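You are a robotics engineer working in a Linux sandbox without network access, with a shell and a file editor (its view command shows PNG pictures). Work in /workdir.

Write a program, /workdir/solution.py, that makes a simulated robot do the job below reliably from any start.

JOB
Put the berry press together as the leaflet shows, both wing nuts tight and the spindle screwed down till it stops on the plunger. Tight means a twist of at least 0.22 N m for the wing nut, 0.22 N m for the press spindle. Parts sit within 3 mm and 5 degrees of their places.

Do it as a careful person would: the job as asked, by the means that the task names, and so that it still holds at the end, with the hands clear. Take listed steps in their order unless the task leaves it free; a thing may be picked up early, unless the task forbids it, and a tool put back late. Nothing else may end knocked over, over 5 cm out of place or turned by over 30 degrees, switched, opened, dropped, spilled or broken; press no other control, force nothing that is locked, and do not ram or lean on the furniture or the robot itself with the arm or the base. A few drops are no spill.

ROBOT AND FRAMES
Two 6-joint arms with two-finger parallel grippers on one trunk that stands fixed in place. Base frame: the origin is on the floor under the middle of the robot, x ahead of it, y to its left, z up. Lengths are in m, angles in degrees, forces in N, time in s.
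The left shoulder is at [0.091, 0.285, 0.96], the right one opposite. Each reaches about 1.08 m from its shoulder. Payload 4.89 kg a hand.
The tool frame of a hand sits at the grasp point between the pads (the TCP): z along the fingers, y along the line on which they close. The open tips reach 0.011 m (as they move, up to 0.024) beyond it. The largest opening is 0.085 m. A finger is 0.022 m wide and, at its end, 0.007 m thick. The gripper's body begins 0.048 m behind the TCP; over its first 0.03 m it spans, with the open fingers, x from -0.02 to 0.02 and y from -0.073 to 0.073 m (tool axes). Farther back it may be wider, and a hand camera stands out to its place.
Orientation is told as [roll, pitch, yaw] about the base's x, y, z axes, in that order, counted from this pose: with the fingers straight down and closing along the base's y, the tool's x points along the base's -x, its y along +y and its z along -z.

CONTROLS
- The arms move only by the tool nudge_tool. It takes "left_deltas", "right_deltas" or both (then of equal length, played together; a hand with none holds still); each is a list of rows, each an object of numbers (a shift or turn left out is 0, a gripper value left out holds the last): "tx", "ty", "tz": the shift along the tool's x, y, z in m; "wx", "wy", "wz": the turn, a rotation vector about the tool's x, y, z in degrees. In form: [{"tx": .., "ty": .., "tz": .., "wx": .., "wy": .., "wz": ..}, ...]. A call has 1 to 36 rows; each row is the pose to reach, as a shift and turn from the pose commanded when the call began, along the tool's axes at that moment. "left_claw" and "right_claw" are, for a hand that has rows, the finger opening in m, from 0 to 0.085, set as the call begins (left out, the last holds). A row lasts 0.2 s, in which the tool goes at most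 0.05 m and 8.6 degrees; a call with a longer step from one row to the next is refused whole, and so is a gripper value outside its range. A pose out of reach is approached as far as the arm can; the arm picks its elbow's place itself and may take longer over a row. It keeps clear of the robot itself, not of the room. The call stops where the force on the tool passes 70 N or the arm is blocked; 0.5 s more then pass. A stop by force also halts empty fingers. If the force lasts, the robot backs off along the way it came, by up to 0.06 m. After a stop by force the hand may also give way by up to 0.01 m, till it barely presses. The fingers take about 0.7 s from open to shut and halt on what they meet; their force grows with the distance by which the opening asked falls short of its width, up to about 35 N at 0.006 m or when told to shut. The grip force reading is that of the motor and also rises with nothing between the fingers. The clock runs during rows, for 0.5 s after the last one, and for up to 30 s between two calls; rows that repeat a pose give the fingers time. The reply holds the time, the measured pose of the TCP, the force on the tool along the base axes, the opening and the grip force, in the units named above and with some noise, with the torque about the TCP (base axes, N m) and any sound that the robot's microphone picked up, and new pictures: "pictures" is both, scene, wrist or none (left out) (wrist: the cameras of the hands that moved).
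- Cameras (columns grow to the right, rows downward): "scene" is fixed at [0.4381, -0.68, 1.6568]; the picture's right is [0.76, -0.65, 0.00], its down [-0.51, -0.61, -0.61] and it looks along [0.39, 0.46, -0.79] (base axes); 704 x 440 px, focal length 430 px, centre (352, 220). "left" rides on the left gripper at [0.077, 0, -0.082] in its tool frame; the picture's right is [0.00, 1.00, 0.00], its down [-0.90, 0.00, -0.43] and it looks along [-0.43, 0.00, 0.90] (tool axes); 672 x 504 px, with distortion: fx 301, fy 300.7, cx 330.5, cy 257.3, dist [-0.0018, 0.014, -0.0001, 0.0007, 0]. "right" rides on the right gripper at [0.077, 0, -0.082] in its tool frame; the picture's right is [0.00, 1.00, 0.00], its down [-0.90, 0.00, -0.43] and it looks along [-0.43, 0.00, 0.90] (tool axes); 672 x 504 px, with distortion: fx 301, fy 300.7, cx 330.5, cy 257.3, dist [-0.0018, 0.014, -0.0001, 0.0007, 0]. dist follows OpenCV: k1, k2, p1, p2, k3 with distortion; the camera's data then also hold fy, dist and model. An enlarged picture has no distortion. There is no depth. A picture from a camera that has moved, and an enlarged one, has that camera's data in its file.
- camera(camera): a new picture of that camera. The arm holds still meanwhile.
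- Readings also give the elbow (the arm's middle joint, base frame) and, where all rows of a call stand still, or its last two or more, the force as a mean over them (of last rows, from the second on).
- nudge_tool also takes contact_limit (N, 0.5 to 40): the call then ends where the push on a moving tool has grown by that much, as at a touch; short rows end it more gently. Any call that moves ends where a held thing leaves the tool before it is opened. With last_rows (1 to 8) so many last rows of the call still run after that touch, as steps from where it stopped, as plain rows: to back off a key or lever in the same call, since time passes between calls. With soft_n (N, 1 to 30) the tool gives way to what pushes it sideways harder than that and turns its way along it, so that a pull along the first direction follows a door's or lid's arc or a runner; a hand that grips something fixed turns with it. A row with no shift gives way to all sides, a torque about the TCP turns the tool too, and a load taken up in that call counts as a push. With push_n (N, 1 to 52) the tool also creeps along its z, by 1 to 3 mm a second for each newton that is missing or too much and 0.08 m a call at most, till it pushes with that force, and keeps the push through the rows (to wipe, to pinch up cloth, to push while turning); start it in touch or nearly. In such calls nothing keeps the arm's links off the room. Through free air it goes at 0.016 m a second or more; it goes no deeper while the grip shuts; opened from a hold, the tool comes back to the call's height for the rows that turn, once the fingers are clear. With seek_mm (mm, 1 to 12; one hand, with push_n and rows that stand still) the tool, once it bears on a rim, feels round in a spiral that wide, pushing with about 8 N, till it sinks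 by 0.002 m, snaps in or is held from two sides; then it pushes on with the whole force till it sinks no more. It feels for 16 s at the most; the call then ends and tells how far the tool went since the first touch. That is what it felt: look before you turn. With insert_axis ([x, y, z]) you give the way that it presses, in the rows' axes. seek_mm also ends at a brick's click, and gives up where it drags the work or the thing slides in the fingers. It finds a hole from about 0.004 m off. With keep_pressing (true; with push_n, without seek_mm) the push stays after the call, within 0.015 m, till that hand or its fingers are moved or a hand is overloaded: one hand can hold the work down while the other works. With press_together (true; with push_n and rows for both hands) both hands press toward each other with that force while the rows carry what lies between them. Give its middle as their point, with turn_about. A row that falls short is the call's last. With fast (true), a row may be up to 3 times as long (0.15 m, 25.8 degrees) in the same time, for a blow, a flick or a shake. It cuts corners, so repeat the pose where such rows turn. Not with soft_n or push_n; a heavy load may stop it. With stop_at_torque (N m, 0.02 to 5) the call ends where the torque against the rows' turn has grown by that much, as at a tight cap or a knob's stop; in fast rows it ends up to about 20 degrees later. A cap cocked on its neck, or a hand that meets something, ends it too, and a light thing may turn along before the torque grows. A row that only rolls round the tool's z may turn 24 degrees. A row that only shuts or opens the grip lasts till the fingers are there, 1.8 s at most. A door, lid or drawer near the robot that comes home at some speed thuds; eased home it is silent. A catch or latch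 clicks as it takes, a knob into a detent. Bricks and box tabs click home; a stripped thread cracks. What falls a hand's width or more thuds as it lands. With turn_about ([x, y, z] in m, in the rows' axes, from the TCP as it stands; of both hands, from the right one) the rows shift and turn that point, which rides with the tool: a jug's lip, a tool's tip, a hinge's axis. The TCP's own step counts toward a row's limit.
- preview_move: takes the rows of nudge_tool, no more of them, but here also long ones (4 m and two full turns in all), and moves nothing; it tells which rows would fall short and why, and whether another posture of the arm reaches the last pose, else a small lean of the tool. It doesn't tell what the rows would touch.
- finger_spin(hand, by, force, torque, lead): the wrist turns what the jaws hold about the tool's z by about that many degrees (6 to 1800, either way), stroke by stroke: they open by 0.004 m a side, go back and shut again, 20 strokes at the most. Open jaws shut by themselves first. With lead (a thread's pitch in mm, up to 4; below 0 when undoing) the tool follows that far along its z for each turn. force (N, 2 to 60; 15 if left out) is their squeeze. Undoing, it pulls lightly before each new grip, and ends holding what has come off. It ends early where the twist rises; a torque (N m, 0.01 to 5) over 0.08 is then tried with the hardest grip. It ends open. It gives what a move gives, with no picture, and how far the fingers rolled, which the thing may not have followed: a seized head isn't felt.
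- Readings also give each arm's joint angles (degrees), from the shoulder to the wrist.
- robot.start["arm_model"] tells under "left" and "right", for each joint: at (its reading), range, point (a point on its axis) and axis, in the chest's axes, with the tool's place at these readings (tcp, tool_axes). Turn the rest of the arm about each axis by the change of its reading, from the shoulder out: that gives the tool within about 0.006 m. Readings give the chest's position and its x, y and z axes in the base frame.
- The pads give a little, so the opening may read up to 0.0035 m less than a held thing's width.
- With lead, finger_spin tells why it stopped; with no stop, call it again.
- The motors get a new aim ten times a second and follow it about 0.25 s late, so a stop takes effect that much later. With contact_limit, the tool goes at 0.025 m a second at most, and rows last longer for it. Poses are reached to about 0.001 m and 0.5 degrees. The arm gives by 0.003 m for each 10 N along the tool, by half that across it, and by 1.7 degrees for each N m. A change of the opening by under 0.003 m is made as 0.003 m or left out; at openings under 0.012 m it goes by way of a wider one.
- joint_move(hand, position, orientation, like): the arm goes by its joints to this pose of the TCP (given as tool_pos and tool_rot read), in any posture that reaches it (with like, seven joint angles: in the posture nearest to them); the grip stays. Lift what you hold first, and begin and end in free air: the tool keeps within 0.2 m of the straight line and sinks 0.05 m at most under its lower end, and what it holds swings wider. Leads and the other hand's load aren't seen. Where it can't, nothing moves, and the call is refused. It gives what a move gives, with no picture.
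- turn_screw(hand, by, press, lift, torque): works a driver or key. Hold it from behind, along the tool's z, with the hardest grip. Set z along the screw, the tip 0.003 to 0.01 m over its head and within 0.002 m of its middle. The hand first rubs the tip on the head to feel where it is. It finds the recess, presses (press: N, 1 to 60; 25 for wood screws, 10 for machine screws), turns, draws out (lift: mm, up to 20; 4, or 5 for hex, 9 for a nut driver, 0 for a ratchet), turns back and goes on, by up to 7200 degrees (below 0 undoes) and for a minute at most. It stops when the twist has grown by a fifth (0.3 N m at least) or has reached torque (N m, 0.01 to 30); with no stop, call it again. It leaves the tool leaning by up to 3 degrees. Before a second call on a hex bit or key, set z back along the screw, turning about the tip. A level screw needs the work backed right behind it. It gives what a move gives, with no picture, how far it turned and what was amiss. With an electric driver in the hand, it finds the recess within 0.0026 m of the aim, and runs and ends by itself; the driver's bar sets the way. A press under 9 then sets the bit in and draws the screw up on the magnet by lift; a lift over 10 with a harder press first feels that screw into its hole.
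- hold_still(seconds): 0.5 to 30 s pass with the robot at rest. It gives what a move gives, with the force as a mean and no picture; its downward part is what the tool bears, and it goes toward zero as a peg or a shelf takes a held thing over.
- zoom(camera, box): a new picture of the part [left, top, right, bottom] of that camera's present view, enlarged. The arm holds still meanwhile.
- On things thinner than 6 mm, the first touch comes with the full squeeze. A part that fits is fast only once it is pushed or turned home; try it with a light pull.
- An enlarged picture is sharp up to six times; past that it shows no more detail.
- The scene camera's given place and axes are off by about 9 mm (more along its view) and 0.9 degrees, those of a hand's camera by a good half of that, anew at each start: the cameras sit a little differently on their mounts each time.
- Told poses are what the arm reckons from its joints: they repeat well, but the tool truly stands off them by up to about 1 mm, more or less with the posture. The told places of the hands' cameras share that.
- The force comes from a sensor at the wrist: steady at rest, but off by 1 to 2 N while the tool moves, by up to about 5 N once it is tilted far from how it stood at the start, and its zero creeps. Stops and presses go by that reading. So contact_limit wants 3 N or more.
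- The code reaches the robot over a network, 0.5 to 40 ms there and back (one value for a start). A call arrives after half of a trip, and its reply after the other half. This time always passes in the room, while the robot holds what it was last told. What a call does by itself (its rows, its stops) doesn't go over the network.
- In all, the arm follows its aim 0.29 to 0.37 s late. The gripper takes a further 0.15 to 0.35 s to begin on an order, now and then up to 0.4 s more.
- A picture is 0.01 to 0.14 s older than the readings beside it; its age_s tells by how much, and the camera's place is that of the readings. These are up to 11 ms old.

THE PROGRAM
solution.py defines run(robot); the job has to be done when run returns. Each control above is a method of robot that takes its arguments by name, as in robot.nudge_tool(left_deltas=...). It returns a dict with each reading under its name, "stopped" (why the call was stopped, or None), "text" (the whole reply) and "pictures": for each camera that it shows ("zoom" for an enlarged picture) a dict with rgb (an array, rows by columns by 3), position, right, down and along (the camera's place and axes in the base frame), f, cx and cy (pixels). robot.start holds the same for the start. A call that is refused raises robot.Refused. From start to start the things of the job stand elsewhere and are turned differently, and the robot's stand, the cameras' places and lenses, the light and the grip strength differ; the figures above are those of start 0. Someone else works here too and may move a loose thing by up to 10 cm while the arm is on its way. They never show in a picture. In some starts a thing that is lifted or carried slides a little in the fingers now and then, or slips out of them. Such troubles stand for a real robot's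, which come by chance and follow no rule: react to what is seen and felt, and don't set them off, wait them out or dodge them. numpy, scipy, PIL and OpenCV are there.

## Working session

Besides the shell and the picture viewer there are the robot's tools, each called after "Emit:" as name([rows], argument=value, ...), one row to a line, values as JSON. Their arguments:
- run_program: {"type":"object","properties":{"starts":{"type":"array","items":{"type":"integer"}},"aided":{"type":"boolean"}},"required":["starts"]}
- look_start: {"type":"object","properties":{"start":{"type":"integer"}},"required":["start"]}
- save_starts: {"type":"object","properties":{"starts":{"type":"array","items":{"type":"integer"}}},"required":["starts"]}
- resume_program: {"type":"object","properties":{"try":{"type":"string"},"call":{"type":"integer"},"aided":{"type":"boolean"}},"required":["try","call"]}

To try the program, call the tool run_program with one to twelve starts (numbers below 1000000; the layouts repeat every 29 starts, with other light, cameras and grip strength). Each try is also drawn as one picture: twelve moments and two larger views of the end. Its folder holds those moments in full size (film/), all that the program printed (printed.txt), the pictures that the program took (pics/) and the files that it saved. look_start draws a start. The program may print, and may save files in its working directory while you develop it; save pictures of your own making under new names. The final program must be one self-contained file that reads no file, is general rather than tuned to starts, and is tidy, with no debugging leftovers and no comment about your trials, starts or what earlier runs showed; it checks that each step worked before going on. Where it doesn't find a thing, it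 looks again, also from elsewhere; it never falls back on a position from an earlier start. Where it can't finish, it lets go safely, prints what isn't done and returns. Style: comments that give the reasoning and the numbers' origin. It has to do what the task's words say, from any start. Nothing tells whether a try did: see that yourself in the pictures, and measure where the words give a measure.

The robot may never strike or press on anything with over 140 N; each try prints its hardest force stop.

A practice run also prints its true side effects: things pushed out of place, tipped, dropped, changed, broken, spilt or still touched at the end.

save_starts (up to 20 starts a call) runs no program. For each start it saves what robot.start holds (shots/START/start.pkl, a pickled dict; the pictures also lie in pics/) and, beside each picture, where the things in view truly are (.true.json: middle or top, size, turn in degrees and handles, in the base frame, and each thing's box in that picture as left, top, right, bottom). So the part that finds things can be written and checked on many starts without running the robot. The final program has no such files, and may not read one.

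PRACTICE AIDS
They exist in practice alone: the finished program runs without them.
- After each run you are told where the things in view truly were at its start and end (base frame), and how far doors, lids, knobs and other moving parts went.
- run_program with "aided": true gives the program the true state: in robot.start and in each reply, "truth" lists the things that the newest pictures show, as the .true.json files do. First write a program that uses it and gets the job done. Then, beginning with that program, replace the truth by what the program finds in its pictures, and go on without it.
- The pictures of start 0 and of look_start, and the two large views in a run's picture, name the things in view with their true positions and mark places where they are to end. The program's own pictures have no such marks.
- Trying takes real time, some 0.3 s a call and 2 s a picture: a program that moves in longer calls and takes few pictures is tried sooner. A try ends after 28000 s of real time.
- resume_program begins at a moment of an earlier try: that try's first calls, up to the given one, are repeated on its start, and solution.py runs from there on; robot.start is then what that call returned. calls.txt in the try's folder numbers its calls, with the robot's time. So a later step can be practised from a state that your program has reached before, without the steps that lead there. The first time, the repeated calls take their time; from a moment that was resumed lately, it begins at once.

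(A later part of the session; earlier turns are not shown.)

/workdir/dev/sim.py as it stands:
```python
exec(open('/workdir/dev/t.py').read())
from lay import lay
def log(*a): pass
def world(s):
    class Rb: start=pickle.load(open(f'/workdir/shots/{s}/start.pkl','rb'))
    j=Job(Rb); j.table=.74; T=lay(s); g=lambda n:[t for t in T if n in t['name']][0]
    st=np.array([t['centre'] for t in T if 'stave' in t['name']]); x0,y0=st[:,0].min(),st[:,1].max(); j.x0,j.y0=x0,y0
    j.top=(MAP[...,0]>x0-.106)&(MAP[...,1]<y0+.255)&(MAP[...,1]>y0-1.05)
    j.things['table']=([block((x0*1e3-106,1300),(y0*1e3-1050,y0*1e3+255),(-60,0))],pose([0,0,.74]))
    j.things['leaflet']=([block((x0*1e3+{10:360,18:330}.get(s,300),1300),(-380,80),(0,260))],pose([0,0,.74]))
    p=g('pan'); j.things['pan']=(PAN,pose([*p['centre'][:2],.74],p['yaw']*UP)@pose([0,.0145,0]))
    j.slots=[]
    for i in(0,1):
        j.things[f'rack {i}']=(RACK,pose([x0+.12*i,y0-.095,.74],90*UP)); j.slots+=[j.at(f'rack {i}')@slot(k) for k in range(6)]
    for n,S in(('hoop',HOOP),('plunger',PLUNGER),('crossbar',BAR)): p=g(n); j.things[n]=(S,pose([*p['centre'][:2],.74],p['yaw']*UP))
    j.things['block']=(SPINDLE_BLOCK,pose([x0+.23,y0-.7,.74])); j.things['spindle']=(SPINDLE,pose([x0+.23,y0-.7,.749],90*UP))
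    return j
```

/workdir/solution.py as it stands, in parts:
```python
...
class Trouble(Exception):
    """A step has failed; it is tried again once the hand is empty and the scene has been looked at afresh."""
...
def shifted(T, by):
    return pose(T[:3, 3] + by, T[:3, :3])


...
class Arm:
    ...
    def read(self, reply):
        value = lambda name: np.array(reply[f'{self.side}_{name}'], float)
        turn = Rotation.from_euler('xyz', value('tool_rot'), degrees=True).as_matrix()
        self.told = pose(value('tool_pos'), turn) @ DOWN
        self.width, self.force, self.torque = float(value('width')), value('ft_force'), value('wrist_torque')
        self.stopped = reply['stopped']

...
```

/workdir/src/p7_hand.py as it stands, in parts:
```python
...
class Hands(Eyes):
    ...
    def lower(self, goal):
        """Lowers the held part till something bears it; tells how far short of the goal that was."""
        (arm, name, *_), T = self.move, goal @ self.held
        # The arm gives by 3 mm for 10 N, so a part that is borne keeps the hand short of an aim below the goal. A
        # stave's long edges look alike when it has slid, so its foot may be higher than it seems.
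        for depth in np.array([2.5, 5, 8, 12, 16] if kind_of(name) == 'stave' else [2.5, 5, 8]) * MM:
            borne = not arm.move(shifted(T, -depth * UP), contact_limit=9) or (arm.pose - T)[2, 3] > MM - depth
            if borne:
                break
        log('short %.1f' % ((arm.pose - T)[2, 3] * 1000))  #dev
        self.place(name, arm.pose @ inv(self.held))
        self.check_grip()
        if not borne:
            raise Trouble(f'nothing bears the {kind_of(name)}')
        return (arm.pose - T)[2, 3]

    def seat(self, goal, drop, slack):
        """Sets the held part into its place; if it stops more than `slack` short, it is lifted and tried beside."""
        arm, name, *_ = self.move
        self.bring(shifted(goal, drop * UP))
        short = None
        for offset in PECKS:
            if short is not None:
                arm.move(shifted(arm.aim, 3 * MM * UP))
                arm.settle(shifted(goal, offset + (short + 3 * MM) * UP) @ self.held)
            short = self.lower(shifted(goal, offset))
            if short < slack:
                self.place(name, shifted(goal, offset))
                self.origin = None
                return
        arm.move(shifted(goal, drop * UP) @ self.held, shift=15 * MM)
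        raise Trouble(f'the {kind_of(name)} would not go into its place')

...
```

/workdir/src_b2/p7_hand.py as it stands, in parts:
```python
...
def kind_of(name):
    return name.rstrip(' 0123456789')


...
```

```bash
cd /workdir && python - <<'E'
def sub(f,a,b):
    s=open(f).read(); assert s.count(a)==1,(f,a,s.count(a)); open(f,'w').write(s.replace(a,b))
H='src/p7_hand.py'
sub(H,"""tells how far short of the goal that was.\"\"\"""","""tells how far short of the goal that was, or None.\"\"\"""")
sub(H,"""        if not borne:
            raise Trouble(f'nothing bears the {kind_of(name)}')
        return (arm.pose - T)[2, 3]
""","""        return (arm.pose - T)[2, 3] if borne else None
""")
sub(H,"""            short = self.lower(shifted(goal, offset))
            if short < slack:
""","""            short = self.lower(shifted(goal, offset))
            if short is None:
                break
            if short < slack:
""")
E
python dev/build.py final && python dev/lint.py; diff <(cat runs/038_start2004/solution.py) solution.py | head -150
for f in runs/0[23]*/log.txt; do echo -n "$(dirname $f | cut -d/ -f2) $(grep '^STEP' $f | tail -1 | cut -d' ' -f2-) | "; done; echo; ls -la --time-style=full-iso runs/03[5-8]*/solution.py | awk '{print $7,$9}' | cut -c1-8,19-; nproc; free -g | head -2
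```

```text
2201 lines
unused def run 2191
word 334         logs = np.log(cv2.GaussianBlur(self.rgb.astype('f4'), (0, 0), 0.9) + 6)
1176a1177
>         self.effort = 0                         # spent on the step in hand
1337a1339
>             self.effort += 4                                # the same search again is unlikely to find more
1499d1500
<         self.effort = 0                         # spent on the step in hand
1676c1677,1678
<         # What flat pads leave free: sliding along them, swinging about their line, and rolling unless on flat sides.
---
>         # What flat pads leave free: swinging about their line, rolling unless on flat sides, and being pushed along
>         # them as they shut. Shifts are not tried after a carry: over the press they would fit its edges by chance.
1678c1680
<         jogs = [T for s in steps for T in (pose(s * MM * X), pose(s * MM * UP), pose(turn=s * Y))]
---
>         jogs = [pose(turn=s * Y) for s in steps] + [pose(s * MM * X) for s in steps if doubt is GRIPPED]
1703c1705
<         """Lowers the held part till something bears it; tells how far short of the goal that was."""
---
>         """Lowers the held part till something bears it; tells how far short of the goal that was, or None."""
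1705,1706c1707,1709
<         # The arm gives by 3 mm for 10 N, so a part that is borne keeps the hand short of an aim below the goal.
<         for depth in (2.5 * MM, 5 * MM, 8 * MM):
---
>         # The arm gives by 3 mm for 10 N, so a part that is borne keeps the hand short of an aim below the goal. A
>         # stave's long edges look alike when it has slid, so its foot may be higher than it seems.
>         for depth in np.array([2.5, 5, 8, 12, 16] if kind_of(name) == 'stave' else [2.5, 5, 8]) * MM:
1712,1714c1715
<         if not borne:
<             raise Trouble(f'nothing bears the {kind_of(name)}')
<         return (arm.pose - T)[2, 3]
---
>         return (arm.pose - T)[2, 3] if borne else None
1725a1727,1728
>             if short is None:
>                 break
1805a1809
> SOCKETS = (0, 6, 1, 2, 3, 4, 5, 7, 8, 9, 10, 11)            # by the posts first, while the fingers have room there
1932a1937,1940
>                 for name in [name for name in self.done if signed and self.gone(name, views)]:
>                     print('A stave has left its socket.')
>                     self.done.remove(name)
>                     self.fallen[name] = self.at(name)
1935a1944,1953
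>     def gone(self, name, views):
>         """Whether the red pan shows where a stave that was built in would cover it."""
>         axis = carry(self.at(name), np.outer(np.arange(30, 75, 5), MM * UP))
>         reds = []
>         for view in views:
>             at = view.pixels(axis)
>             shown = view.inside(at) & ~hidden(axis, view.eye, [view.hand, (POSTS, self.at('pan'))], 2 * MM)
>             reds += list(sample(view.tone('red'), at[None])[0][shown])
>         return len(reds) > 5 and np.mean(reds) > 0.4
> 
2008c2026,2027
<         way = (STAVE_FACES if k % 6 else STAVE_EDGES, all_round(self.at('pan') @ socket(k), 180), 28 * MM)
---
>         goal = self.at('pan') @ socket(k)
>         way = (STAVE_FACES if k % 6 else STAVE_EDGES, all_round(goal, 180), 28 * MM)
2010c2029,2030
<                        key=lambda name: (name not in self.fallen, flat_distance(self.middle(name), self.right.base)))
---
>                        key=lambda name: (0, flat_distance(self.middle(name), goal[:3, 3])) if name in self.fallen
>                        else (1, flat_distance(self.middle(name), self.right.base)))
2012c2032,2046
<         self.install(next(handy, loose[0]), *way, 12 * MM)  # on the ring, it would stop 22 mm short
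---
>         self.install(next(handy, loose[0]), *way, 10 * MM)  # on the ring, it would stop some 20 mm short
> 
>     def set_staves(self, count):
>         """Fills empty sockets till `count` staves stand."""
>         while len(self.done) < count:
>             filled = {round(bearing((inv(self.at('pan')) @ self.at(name))[:3, 3]) / 30) % 12 for name in self.done}
>             self.set_stave(next(k for k in SOCKETS if k not in filled))
> 
>     def check_staves(self):
>         """Makes sure that all staves still stand, before the hoop closes them in."""
>         self.set_staves(len(SOCKETS))
>         if not self.sight_pan():
>             raise Trouble('the pan was not found')
>         if len(self.done) < len(SOCKETS):
>             raise Trouble('a socket is empty')
2129,2130c2163,2164
<         # The staves by the posts come first, while the fingers still have room beside them. Each drop clears what the
<         # part goes over or into, and each slack is about half of how far short it would stop on top of that.
---
>         # Each drop clears what the part goes over or into, and each slack is about half of how far short it would stop
>         # on top of that.
2132,2134c2166,2168
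<                [(f'stave {n + 1}', partial(self.set_stave, k))
<                 for n, k in enumerate((0, 6, 1, 2, 3, 4, 5, 7, 8, 9, 10, 11))] + \
<                [('the hoop', partial(self.set_on_axis, 'hoop', HOOP_GRIPS, HOOP_SEAT, 30, 20 * MM, 6 * MM)),
---
>                [(f'stave {n + 1}', partial(self.set_staves, n + 1)) for n in range(len(SOCKETS))] + \
>                [('the ring of staves', self.check_staves),
>                 ('the hoop', partial(self.set_on_axis, 'hoop', HOOP_GRIPS, HOOP_SEAT, 30, 20 * MM, 6 * MM)),
020_start22 6 call 365 real 509 | 021_start22 6 call 365 real 0 | 022_start22 7 call 704 real 1071 | 023_start22 8 call 967 real 1892 | 024_start22 9 call 1148 real 1186 | 025_start0 2 call 65 real 143 | 025_start1 2 call 65 real 136 | 025_start10 0 call 0 real 0 | 025_start2 2 call 65 real 137 | 025_start6 0 call 0 real 0 | 025_start7 0 call 0 real 0 | 025_start8 0 call 0 real 1 | 025_start9 0 call 0 real 1 | 026_start0 7 call 620 real 1407 | 026_start1 2 call 65 real 136 | 026_start10 2 call 66 real 153 | 026_start2 7 call 519 real 1263 | 026_start6 2 call 66 real 153 | 026_start7 6 call 345 real 680 | 026_start8 2 call 65 real 146 | 026_start9 2 call 65 real 142 | 027_start11  | 027_start3  | 027_start4  | 027_start5  | 028_start0 18 call 1042 real 2826 | 028_start1 19 call 1194 real 3372 | 028_start6 19 call 1046 real 3037 | 028_start7 16 call 564 real 1366 | 029_start1 1 call 74 real 151 | 029_start12 1 call 74 real 148 | 029_start2 1 call 74 real 153 | 029_start9 1 call 74 real 155 | 030_start1 1 call 74 real 136 | 030_start9 1 call 74 real 135 | 031_start1 1 call 127 real 236 | 031_start12 1 call 74 real 150 | 031_start2 1 call 74 real 144 | 031_start9 1 call 74 real 154 | 032_start42 16 call 375 real 684 | 032_start45 17 call 674 real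 1325 | 032_start51 19 call 946 real 2253 | 032_start54 17 call 591 real 1271 | 033_start10  | 033_start14  | 033_start15  | 033_start17  | 033_start18  | 033_start19  | 033_start20  | 033_start21  | 033_start23  | 033_start24  | 033_start26  | 033_start27  | 034_start16 1 call 74 real 148 | 034_start18 1 call 75 real 149 | 035_start39 19 call 952 real 2380 | 035_start47 19 call 936 real 2371 | 035_start50 19 call 987 real 2575 | 035_start71 19 call 1141 real 2867 | 037_start2006 7 call 600 real 1457 | 037_start2029 6 call 427 real 1098 | 
00:58:38 runs/035_start39/solution.py
00:58:39 runs/035_start47/solution.py
00:58:38 runs/035_start50/solution.py
00:58:38 runs/035_start71/solution.py
02:15:14 runs/036_start2001/solution.py
02:15:13 runs/036_start2008/solution.py
02:15:12 runs/036_start2015/solution.py
02:15:12 runs/036_start2029/solution.py
03:31:47 runs/037_start2006/solution.py
03:31:47 runs/037_start2029/solution.py
05:53:09 runs/038_start2002/solution.py
05:53:10 runs/038_start2003/solution.py
05:53:10 runs/038_start2004/solution.py
05:53:09 runs/038_start2005/solution.py
2
               total        used        free      shared  buff/cache   available
Mem:               3           0           3           0           0           3
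```

```bash
cd /workdir && (OMP_NUM_THREADS=1 python dev/dry.py 13 2>&1 | tail -5) & cd /workdir && (OMP_NUM_THREADS=1 python dev/dry.py 9 2>&1 | tail -5); wait
```

```text
9 None ok +++++++++++-+-+rh rp rc lw44/15 rw18/0 l~44 lw44/15 rw18/0 rs {'rows': 2547.0, 'calls': 280} 38s
13 None ok +++++++++++-+-+rh rp rc l~0 lw44/15 rw18/0 lw18/45 r~0 rw44/15 rw44/15 rw18/0 rs {'rows': 2886.5, 'calls': 315} 60s
```

Emit:
run_program(starts=[2007,2009,2010,2011], aided=false)

```text
start 2007: the program ran to its end; ended at 1681 s after 1041 calls; force stops 0; side effects: none; picture: runs/039_start2007/film.png
truly, at the start (base frame, m): press pan middle [0.847, -0.171, 0.846], turned -177.0 degrees; oak stave middle [0.75, 0.2, 0.798], turned -90.0 degrees; oak stave middle [0.75, 0.162, 0.798], turned -90.0 degrees; oak stave middle [0.75, 0.124, 0.798], turned -90.0 degrees; oak stave middle [0.75, 0.086, 0.798], turned -90.0 degrees; oak stave middle [0.75, 0.048, 0.798], turned -90.0 degrees; oak stave middle [0.75, 0.01, 0.798], turned -90.0 degrees; oak stave middle [0.87, 0.2, 0.798], turned -90.0 degrees; oak stave middle [0.87, 0.162, 0.798], turned -90.0 degrees; oak stave middle [0.87, 0.124, 0.798], turned -90.0 degrees; oak stave middle [0.87, 0.086, 0.798], turned -90.0 degrees; oak stave middle [0.87, 0.048, 0.798], turned -90.0 degrees; oak stave middle [0.87, 0.01, 0.798], turned -90.0 degrees; wooden plunger middle [0.744, -0.69, 0.798], turned 27.0 degrees; top hoop middle [0.798, -0.454, 0.747], turned 22.0 degrees; crossbar middle [0.925, -0.644, 0.753], turned -143.0 degrees
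truly, at the end (base frame, m): press pan middle [0.779, -0.189, 0.846], turned -179.0 degrees; oak stave middle [0.829, -0.231, 0.83], turned -29.0 degrees; oak stave middle [0.781, -0.261, 0.83], turned -89.0 degrees; oak stave middle [0.752, -0.254, 0.83], turned -119.0 degrees; oak stave middle [0.731, -0.234, 0.83], turned -149.0 degrees; oak stave middle [0.722, -0.205, 0.83], turned -179.0 degrees; oak stave middle [0.73, -0.176, 0.83], turned -29.0 degrees; oak stave middle [0.749, -0.155, 0.83], turned -59.0 degrees; oak stave middle [0.778, -0.147, 0.83], turned -89.0 degrees; oak stave middle [0.807, -0.154, 0.83], turned -119.0 degrees; oak stave middle [0.828, -0.175, 0.83], turned -149.0 degrees; wooden plunger middle [0.779, -0.204, 0.838], turned 61.0 degrees; top hoop middle [0.779, -0.204, 0.875], turned 24.0 degrees; crossbar middle [0.779, -0.204, 0.933], turned -179.0 degrees; wing nut middle [0.682, -0.206, 0.948], turned -120.0 degrees; wing nut middle [0.876, -0.202, 0.948], turned 152.0 degrees
The wing nut is on its seat and tight, at 0.41 N m.
At the second wing nut: the wing nut could not be lifted.
The wing nut is on its seat and tight, at 0.37 N m.
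The spindle is on its seat and tight, at 0.37 N m.
The press is assembled.

start 2009: the program ran to its end; ended at 2020 s after 1154 calls; force stops 0; side effects: none; picture: runs/039_start2009/film.png
truly, at the start (base frame, m): press pan middle [0.825, -0.15, 0.846], turned -90.0 degrees; oak stave middle [0.7, 0.25, 0.798], turned -90.0 degrees; oak stave middle [0.7, 0.212, 0.798], turned -90.0 degrees; oak stave middle [0.7, 0.174, 0.798], turned -90.0 degrees; oak stave middle [0.7, 0.136, 0.798], turned -90.0 degrees; oak stave middle [0.7, 0.098, 0.798], turned -90.0 degrees; oak stave middle [0.7, 0.06, 0.798], turned -90.0 degrees; oak stave middle [0.82, 0.25, 0.798], turned -90.0 degrees; oak stave middle [0.82, 0.212, 0.798], turned -90.0 degrees; oak stave middle [0.82, 0.174, 0.798], turned -90.0 degrees; oak stave middle [0.82, 0.136, 0.798], turned -90.0 degrees; oak stave middle [0.82, 0.098, 0.798], turned -90.0 degrees; oak stave middle [0.82, 0.06, 0.798], turned -90.0 degrees; wooden plunger middle [0.724, -0.551, 0.798], turned 56.0 degrees; top hoop middle [0.695, -0.388, 0.747], turned -100.0 degrees; crossbar middle [0.847, -0.438, 0.753], turned -92.0 degrees
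truly, at the end (base frame, m): press pan middle [0.795, -0.163, 0.846], turned -90.0 degrees; oak stave middle [0.78, -0.113, 0.83], turned -60.0 degrees; oak stave middle [0.858, -0.134, 0.83], turned -150.0 degrees; oak stave middle [0.839, -0.212, 0.83], turned -60.0 degrees; oak stave middle [0.809, -0.105, 0.83], turned -90.0 degrees; oak stave middle [0.81, -0.219, 0.83], turned -90.0 degrees; oak stave middle [0.781, -0.212, 0.83], turned -120.0 degrees; oak stave middle [0.76, -0.191, 0.83], turned -150.0 degrees; oak stave middle [0.752, -0.163, 0.83], turned 0.0 degrees; oak stave middle [0.76, -0.134, 0.83], turned -30.0 degrees; oak stave middle [0.838, -0.113, 0.83], turned -120.0 degrees; wooden plunger middle [0.81, -0.162, 0.838], turned 84.0 degrees; top hoop middle [0.811, -0.163, 0.875], turned -74.0 degrees; crossbar middle [0.809, -0.163, 0.933], turned -90.0 degrees; wing nut middle [0.81, -0.26, 0.948], turned -118.0 degrees; wing nut middle [0.809, -0.066, 0.948], turned -27.0 degrees
At the first wing nut: the left arm was stopped: stopped in row 24 (left hand): the held thing left the tool; the commanded pose is now the measured one.
The wing nut is on its seat and tight, at 0.41 N m.
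The wing nut is on its seat and tight, at 0.37 N m.
The spindle is on its seat and tight, at 0.41 N m.
The press is assembled.

start 2010: the program ran to its end; ended at 1880 s after 1110 calls; force stops 0; side effects: none; picture: runs/039_start2010/film.png
truly, at the start (base frame, m): press pan middle [0.825, -0.1, 0.846], turned -90.0 degrees; oak stave middle [0.7, 0.3, 0.798], turned -90.0 degrees; oak stave middle [0.7, 0.262, 0.798], turned -90.0 degrees; oak stave middle [0.7, 0.224, 0.798], turned -90.0 degrees; oak stave middle [0.7, 0.186, 0.798], turned -90.0 degrees; oak stave middle [0.7, 0.148, 0.798], turned -90.0 degrees; oak stave middle [0.7, 0.11, 0.798], turned -90.0 degrees; oak stave middle [0.82, 0.3, 0.798], turned -90.0 degrees; oak stave middle [0.82, 0.262, 0.798], turned -90.0 degrees; oak stave middle [0.82, 0.224, 0.798], turned -90.0 degrees; oak stave middle [0.82, 0.186, 0.798], turned -90.0 degrees; oak stave middle [0.82, 0.148, 0.798], turned -90.0 degrees; oak stave middle [0.82, 0.11, 0.798], turned -90.0 degrees; wooden plunger middle [0.787, -0.616, 0.798], turned -117.0 degrees; top hoop middle [0.727, -0.416, 0.747], turned 140.0 degrees; crossbar middle [0.864, -0.393, 0.753], turned -86.0 degrees
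truly, at the end (base frame, m): press pan middle [0.777, -0.122, 0.846], turned -90.0 degrees; oak stave middle [0.763, -0.073, 0.83], turned -60.0 degrees; oak stave middle [0.792, -0.065, 0.83], turned -90.0 degrees; oak stave middle [0.791, -0.179, 0.83], turned -90.0 degrees; oak stave middle [0.763, -0.171, 0.83], turned -120.0 degrees; oak stave middle [0.742, -0.151, 0.83], turned -150.0 degrees; oak stave middle [0.735, -0.122, 0.83], turned 0.0 degrees; oak stave middle [0.742, -0.093, 0.83], turned -30.0 degrees; oak stave middle [0.82, -0.073, 0.83], turned -120.0 degrees; wooden plunger middle [0.792, -0.122, 0.838], turned -87.0 degrees; top hoop middle [0.791, -0.122, 0.875], turned 171.0 degrees; crossbar middle [0.792, -0.122, 0.933], turned -90.0 degrees; wing nut middle [0.792, -0.025, 0.948], turned -32.0 degrees; wing nut middle [0.791, -0.219, 0.948], turned -31.0 degrees; press spindle middle [0.792, -0.122, 0.945], turned 4.0 degrees
The wing nut is on its seat and tight, at 0.42 N m.
The wing nut is on its seat and tight, at 0.40 N m.
The spindle is on its seat and tight, at 0.37 N m.
The press is assembled.

start 2011: the program ran to its end; ended at 1634 s after 999 calls; force stops 0; side effects: none; picture: runs/039_start2011/film.png
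truly, at the start (base frame, m): press pan middle [0.796, -0.176, 0.846], turned 19.0 degrees; oak stave middle [0.7, 0.2, 0.798], turned -90.0 degrees; oak stave middle [0.7, 0.162, 0.798], turned -90.0 degrees; oak stave middle [0.7, 0.124, 0.798], turned -90.0 degrees; oak stave middle [0.7, 0.086, 0.798], turned -90.0 degrees; oak stave middle [0.7, 0.048, 0.798], turned -90.0 degrees; oak stave middle [0.7, 0.01, 0.798], turned -90.0 degrees; oak stave middle [0.82, 0.2, 0.798], turned -90.0 degrees; oak stave middle [0.82, 0.162, 0.798], turned -90.0 degrees; oak stave middle [0.82, 0.124, 0.798], turned -90.0 degrees; oak stave middle [0.82, 0.086, 0.798], turned -90.0 degrees; oak stave middle [0.82, 0.048, 0.798], turned -90.0 degrees; oak stave middle [0.82, 0.01, 0.798], turned -90.0 degrees; wooden plunger middle [0.729, -0.616, 0.798], turned -4.0 degrees; top hoop middle [0.717, -0.439, 0.747], turned -87.0 degrees; crossbar middle [0.848, -0.482, 0.753], turned -100.0 degrees
truly, at the end (base frame, m): press pan middle [0.773, -0.184, 0.846], turned 20.0 degrees; oak stave middle [0.712, -0.16, 0.83], turned -10.0 degrees; oak stave middle [0.748, -0.117, 0.83], turned -69.0 degrees; oak stave middle [0.778, -0.113, 0.83], turned -100.0 degrees; oak stave middle [0.804, -0.126, 0.83], turned -130.0 degrees; oak stave middle [0.715, -0.19, 0.83], turned -160.0 degrees; oak stave middle [0.821, -0.15, 0.83], turned -160.0 degrees; oak stave middle [0.812, -0.206, 0.83], turned 140.0 degrees; oak stave middle [0.788, -0.223, 0.83], turned -70.0 degrees; oak stave middle [0.758, -0.226, 0.83], turned -100.0 degrees; oak stave middle [0.731, -0.214, 0.83], turned -130.0 degrees; wooden plunger middle [0.769, -0.169, 0.838], turned 48.0 degrees; top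 hoop middle [0.768, -0.17, 0.875], turned -65.0 degrees; crossbar middle [0.768, -0.169, 0.933], turned -160.0 degrees; wing nut middle [0.677, -0.203, 0.948], turned 149.0 degrees; wing nut middle [0.859, -0.136, 0.948], turned -178.0 degrees
The wing nut is on its seat and tight, at 0.39 N m.
The wing nut is on its seat and tight, at 0.37 N m.
The spindle is on its seat and tight, at 0.60 N m.
The press is assembled.
```

```bash
cd /workdir && cmp solution.py runs/039_start2007/solution.py && echo same; python -c "
from PIL import Image
rs=['039_start2007','039_start2009','039_start2010','039_start2011','038_start2002','038_start2003','038_start2005']
im=Image.new('RGB',(1920,1200))
for i,r in enumerate(rs):
    t=Image.open(f'runs/{r}/film.png').convert('RGB').crop((0,600,640,1000)); im.paste(t,(640*(i%3),400*(i//3)))
im.save('/tmp/m.png')"
```

```text
same
```

View /tmp/m.png

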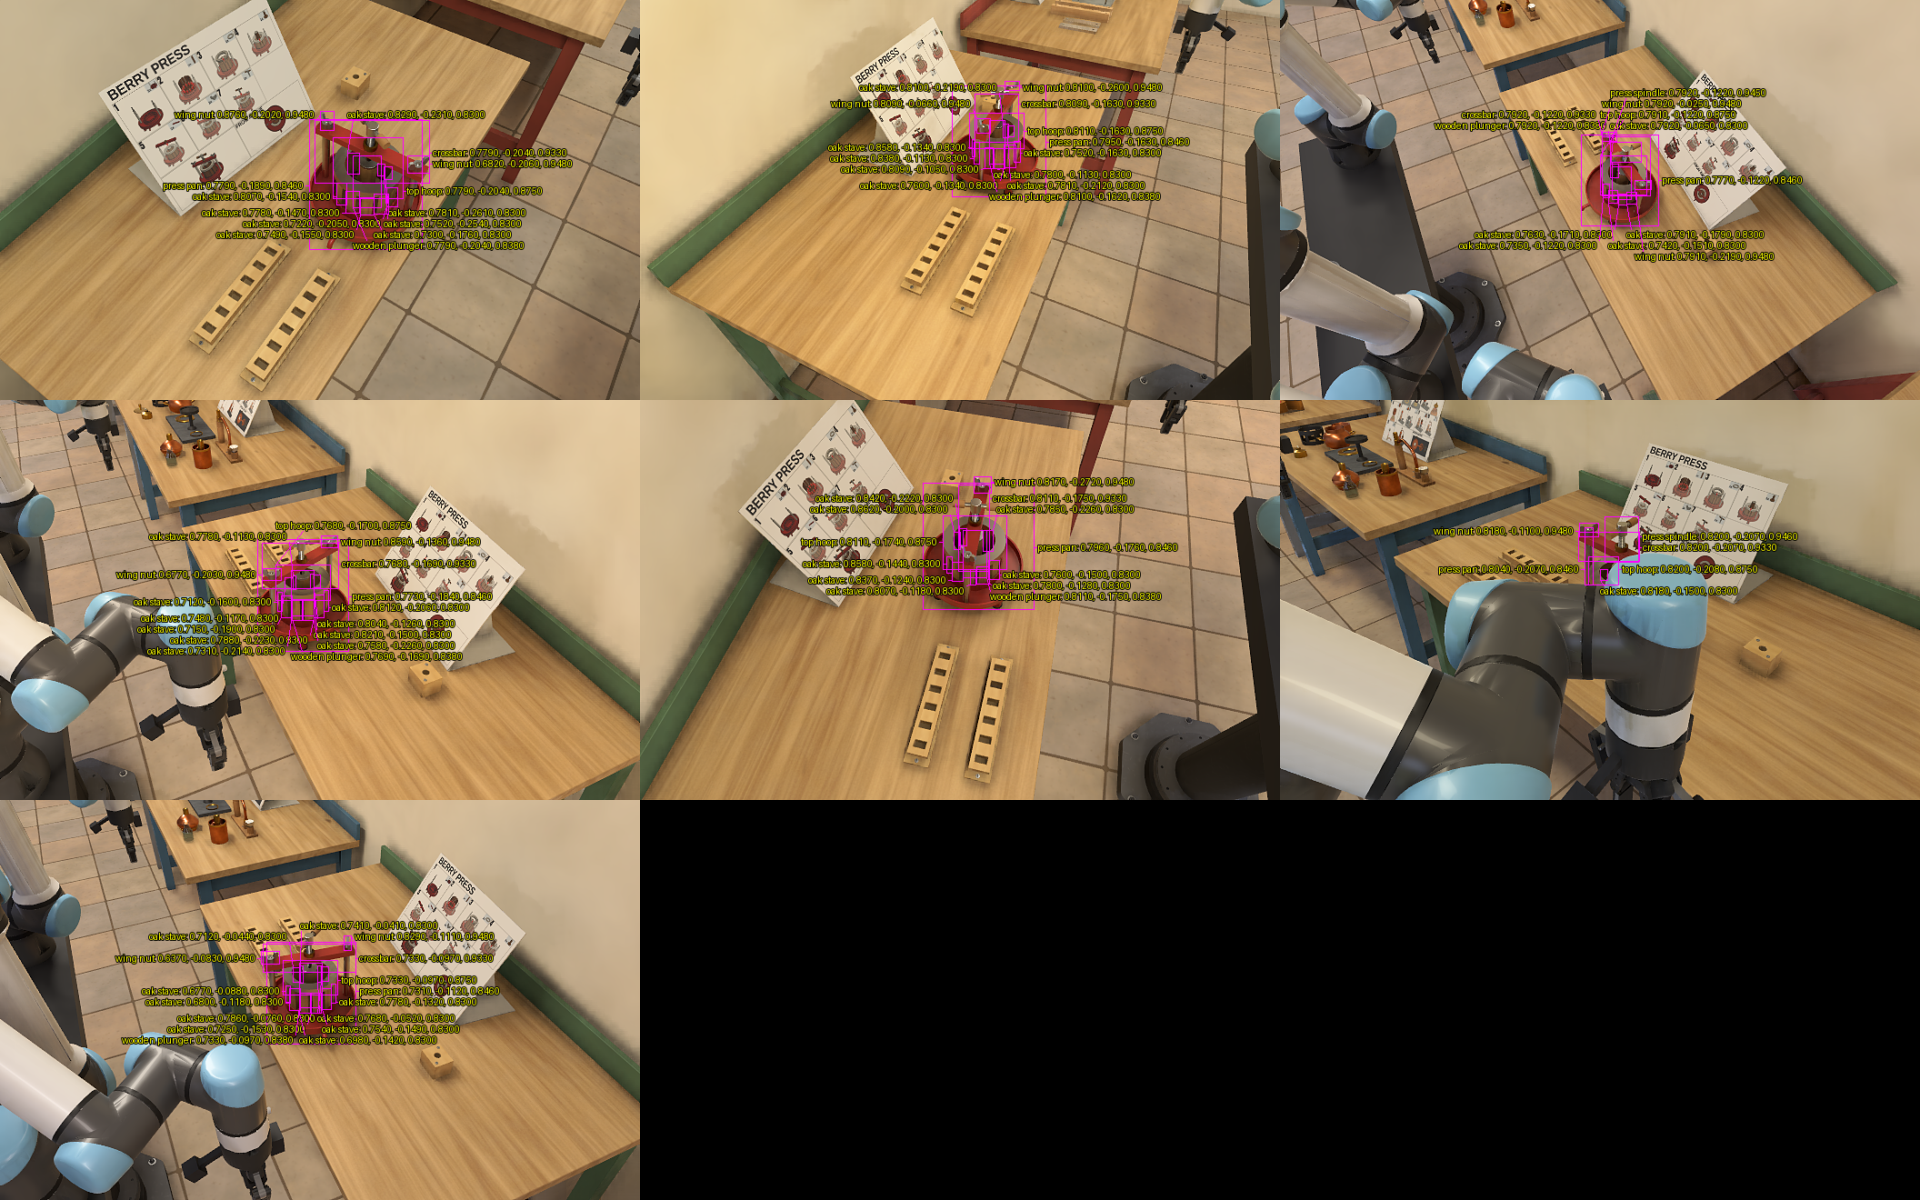

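Emit:
run_program(starts=[2012,2013], aided=false)

```text
start 2012: the program ran to its end; ended at 2032 s after 1138 calls; force stops 0; side effects: none; picture: runs/040_start2012/film.png
truly, at the start (base frame, m): press pan middle [0.898, -0.128, 0.846], turned -90.0 degrees; oak stave middle [0.75, 0.25, 0.798], turned -90.0 degrees; oak stave middle [0.75, 0.212, 0.798], turned -90.0 degrees; oak stave middle [0.75, 0.174, 0.798], turned -90.0 degrees; oak stave middle [0.75, 0.136, 0.798], turned -90.0 degrees; oak stave middle [0.75, 0.098, 0.798], turned -90.0 degrees; oak stave middle [0.75, 0.06, 0.798], turned -90.0 degrees; oak stave middle [0.87, 0.25, 0.798], turned -90.0 degrees; oak stave middle [0.87, 0.212, 0.798], turned -90.0 degrees; oak stave middle [0.87, 0.174, 0.798], turned -90.0 degrees; oak stave middle [0.87, 0.136, 0.798], turned -90.0 degrees; oak stave middle [0.87, 0.098, 0.798], turned -90.0 degrees; oak stave middle [0.87, 0.06, 0.798], turned -90.0 degrees; wooden plunger middle [0.721, -0.438, 0.798], turned -75.0 degrees; top hoop middle [0.876, -0.362, 0.747], turned -3.0 degrees; crossbar middle [0.801, -0.618, 0.753], turned 118.0 degrees
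truly, at the end (base frame, m): press pan middle [0.794, -0.167, 0.846], turned -88.0 degrees; oak stave middle [0.835, -0.117, 0.83], turned -118.0 degrees; oak stave middle [0.807, -0.109, 0.83], turned -88.0 degrees; oak stave middle [0.81, -0.223, 0.83], turned -88.0 degrees; oak stave middle [0.782, -0.217, 0.83], turned -118.0 degrees; oak stave middle [0.76, -0.197, 0.83], turned -148.0 degrees; oak stave middle [0.751, -0.168, 0.83], turned 2.0 degrees; oak stave middle [0.758, -0.14, 0.83], turned -28.0 degrees; oak stave middle [0.779, -0.118, 0.83], turned -58.0 degrees; wooden plunger middle [0.809, -0.166, 0.838], turned -75.0 degrees; top hoop middle [0.808, -0.166, 0.875], turned 30.0 degrees; crossbar middle [0.809, -0.166, 0.933], turned -88.0 degrees; wing nut middle [0.805, -0.07, 0.948], turned -27.0 degrees; wing nut middle [0.811, -0.264, 0.948], turned 153.0 degrees; press spindle middle [0.809, -0.166, 0.946], turned 11.0 degrees
At stave 3: the right arm was stopped: stopped in row 10 (right hand): the held thing left the tool; the commanded pose is now the measured one.
At the crossbar: the right arm was stopped: stopped in row 5 (right hand): the held thing left the tool; the commanded pose is now the measured one.
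At the first wing nut: the left arm was stopped: stopped in row 5 (left hand): the held thing left the tool; the commanded pose is now the measured one.
The wing nut is on its seat and tight, at 0.38 N m.
The wing nut is on its seat and tight, at 0.41 N m.
The spindle is on its seat and tight, at 0.37 N m.
The press is assembled.

start 2013: the program ran to its end; ended at 1498 s after 919 calls; force stops 0; side effects: none; picture: runs/040_start2013/film.png
truly, at the start (base frame, m): press pan middle [0.875, -0.3, 0.846], turned -90.0 degrees; oak stave middle [0.75, 0.1, 0.798], turned -90.0 degrees; oak stave middle [0.75, 0.062, 0.798], turned -90.0 degrees; oak stave middle [0.75, 0.024, 0.798], turned -90.0 degrees; oak stave middle [0.75, -0.014, 0.798], turned -90.0 degrees; oak stave middle [0.75, -0.052, 0.798], turned -90.0 degrees; oak stave middle [0.75, -0.09, 0.798], turned -90.0 degrees; oak stave middle [0.87, 0.1, 0.798], turned -90.0 degrees; oak stave middle [0.87, 0.062, 0.798], turned -90.0 degrees; oak stave middle [0.87, 0.024, 0.798], turned -90.0 degrees; oak stave middle [0.87, -0.014, 0.798], turned -90.0 degrees; oak stave middle [0.87, -0.052, 0.798], turned -90.0 degrees; oak stave middle [0.87, -0.09, 0.798], turned -90.0 degrees; wooden plunger middle [0.758, -0.711, 0.798], turned 152.0 degrees; top hoop middle [0.813, -0.542, 0.747], turned -173.0 degrees; crossbar middle [0.924, -0.774, 0.753], turned -57.0 degrees
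truly, at the end (base frame, m): press pan middle [0.824, -0.307, 0.846], turned -94.0 degrees; oak stave middle [0.89, -0.284, 0.83], turned -154.0 degrees; oak stave middle [0.843, -0.251, 0.83], turned -95.0 degrees; oak stave middle [0.834, -0.364, 0.83], turned 85.0 degrees; oak stave middle [0.806, -0.355, 0.83], turned -125.0 degrees; oak stave middle [0.787, -0.332, 0.83], turned 25.0 degrees; oak stave middle [0.782, -0.303, 0.83], turned -5.0 degrees; oak stave middle [0.791, -0.275, 0.83], turned -34.0 degrees; oak stave middle [0.871, -0.261, 0.83], turned -124.0 degrees; wooden plunger middle [0.839, -0.309, 0.838], turned 177.0 degrees; top hoop middle [0.838, -0.308, 0.875], turned -177.0 degrees; crossbar middle [0.838, -0.307, 0.933], turned -95.0 degrees; wing nut middle [0.831, -0.405, 0.948], turned -23.0 degrees; wing nut middle [0.846, -0.211, 0.948], turned -24.0 degrees; press spindle middle [0.838, -0.307, 0.945], turned -27.0 degrees
At the crossbar: the crossbar is not in the fingers.
The wing nut is on its seat and tight, at 0.37 N m.
The wing nut is on its seat and tight, at 0.53 N m.
The spindle is on its seat and tight, at 0.37 N m.
The press is assembled.
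```

```bash
cd /workdir && cmp solution.py runs/040_start2012/solution.py && echo same; python -c "
from PIL import Image
import glob,os
rs=['040_start2012','040_start2013','039_start2007','039_start2009','039_start2011','038_start2002','038_start2005']
im=Image.new('RGB',(1920,1440))
for i,r in enumerate(rs[:2]):
    t=Image.open(f'runs/{r}/film.png').convert('RGB').crop((0,600,640,1000)); im.paste(t,(640*i,0))
for i,r in enumerate(rs):
    f=max(glob.glob(f'runs/{r}/pics/*.png'),key=lambda f:int(os.path.basename(f).split('_')[0]))
    t=Image.open(f).convert('RGB'); t.thumbnail((640,480)); k=i+2; im.paste(t,(640*(k%3),480*(k//3)))
im.save('/tmp/m.png')"; grep -n -i "start [0-9]\|trial\|debug\|open(\|pickle" solution.py | head
```

```text
same
```

View /tmp/m.png

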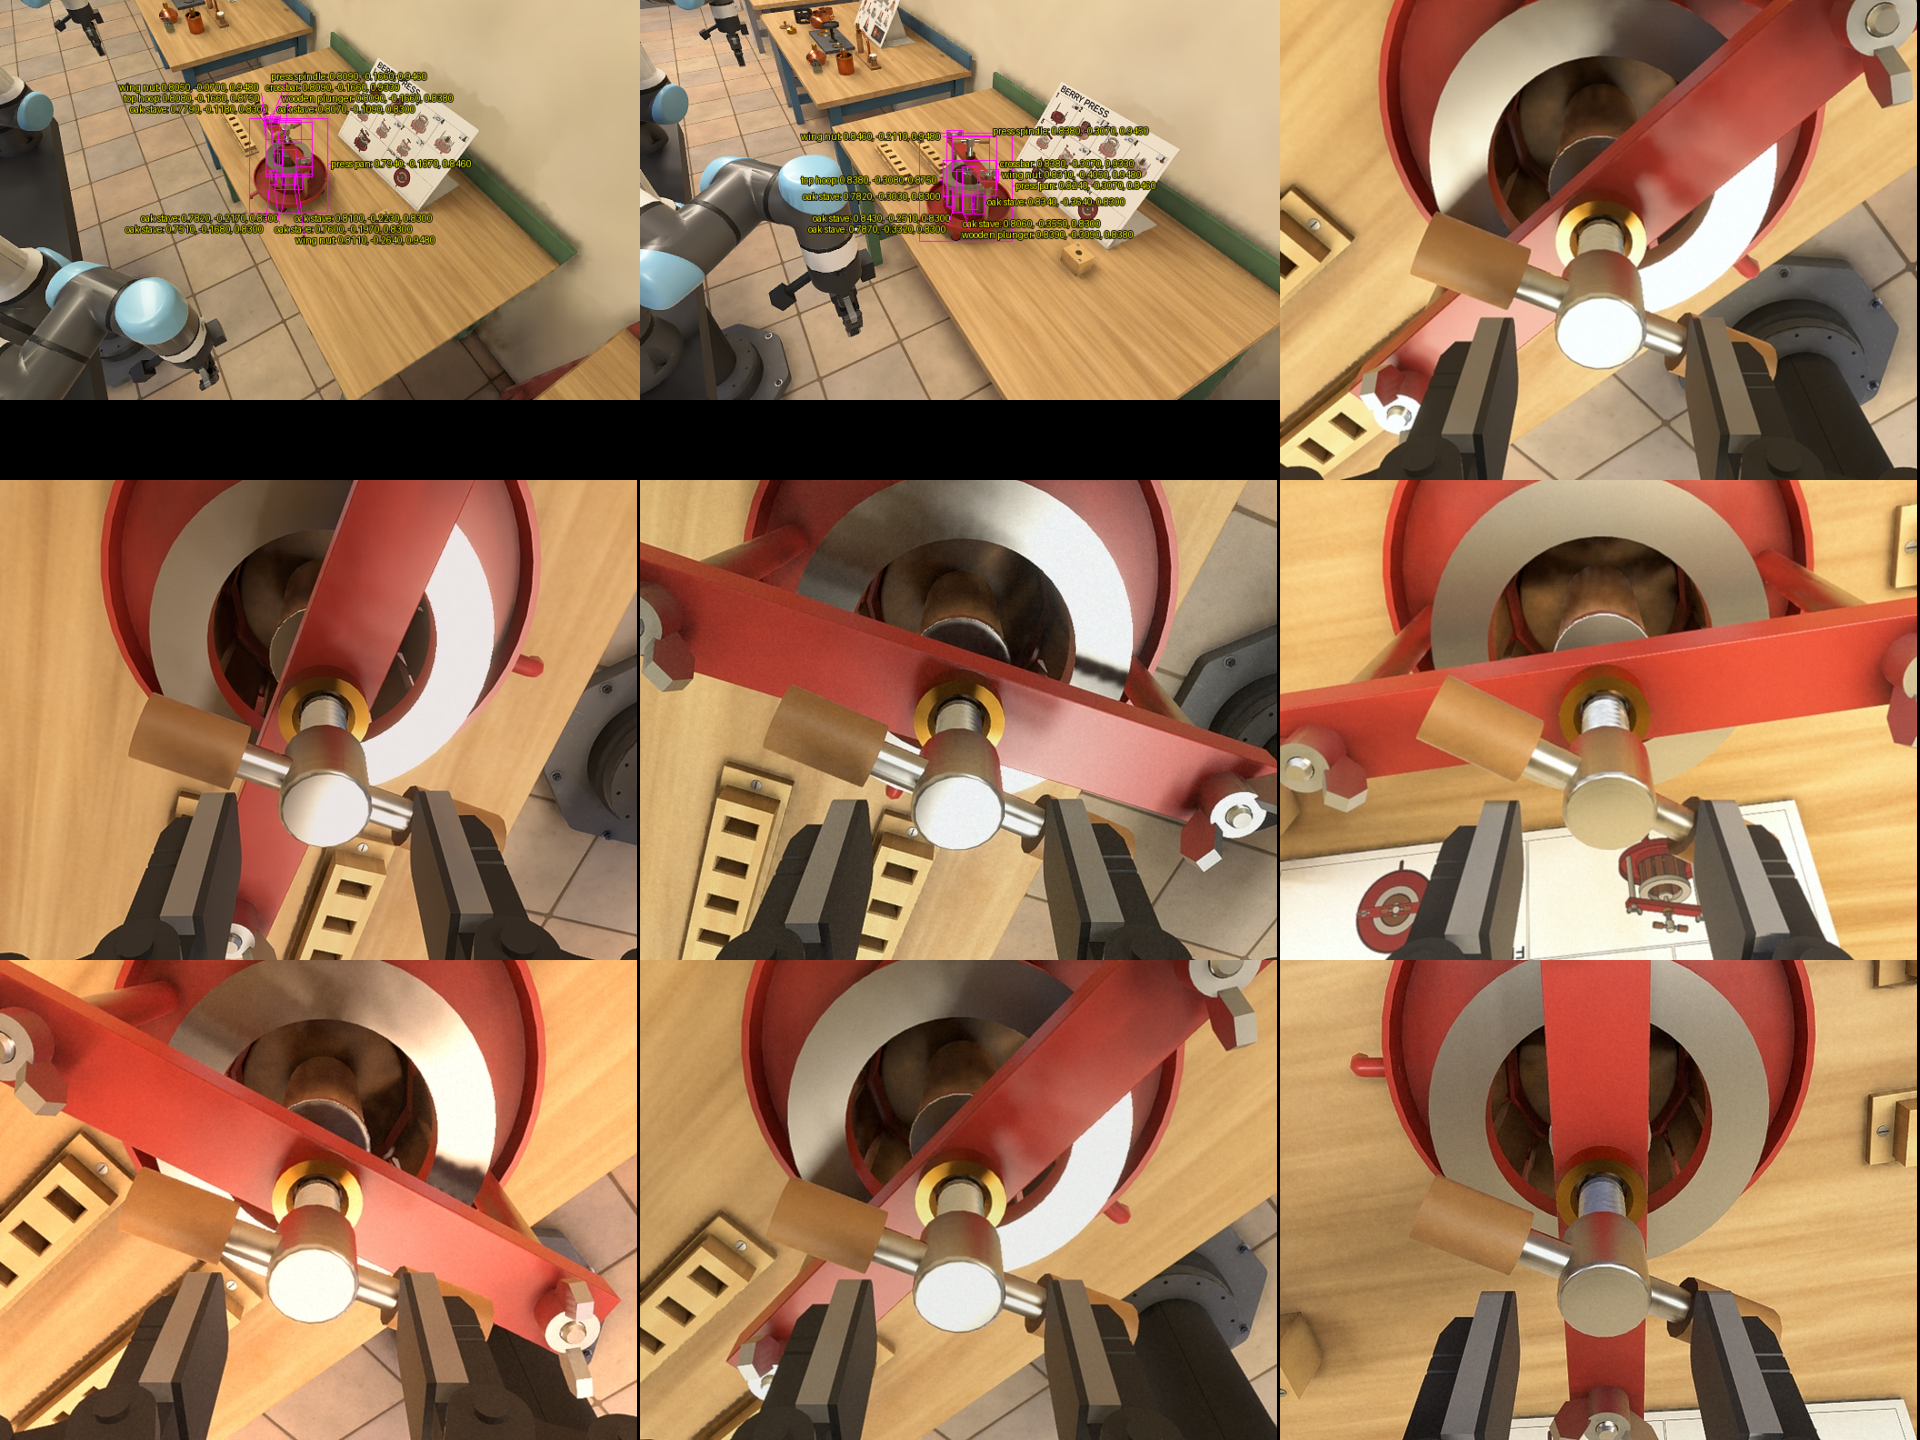

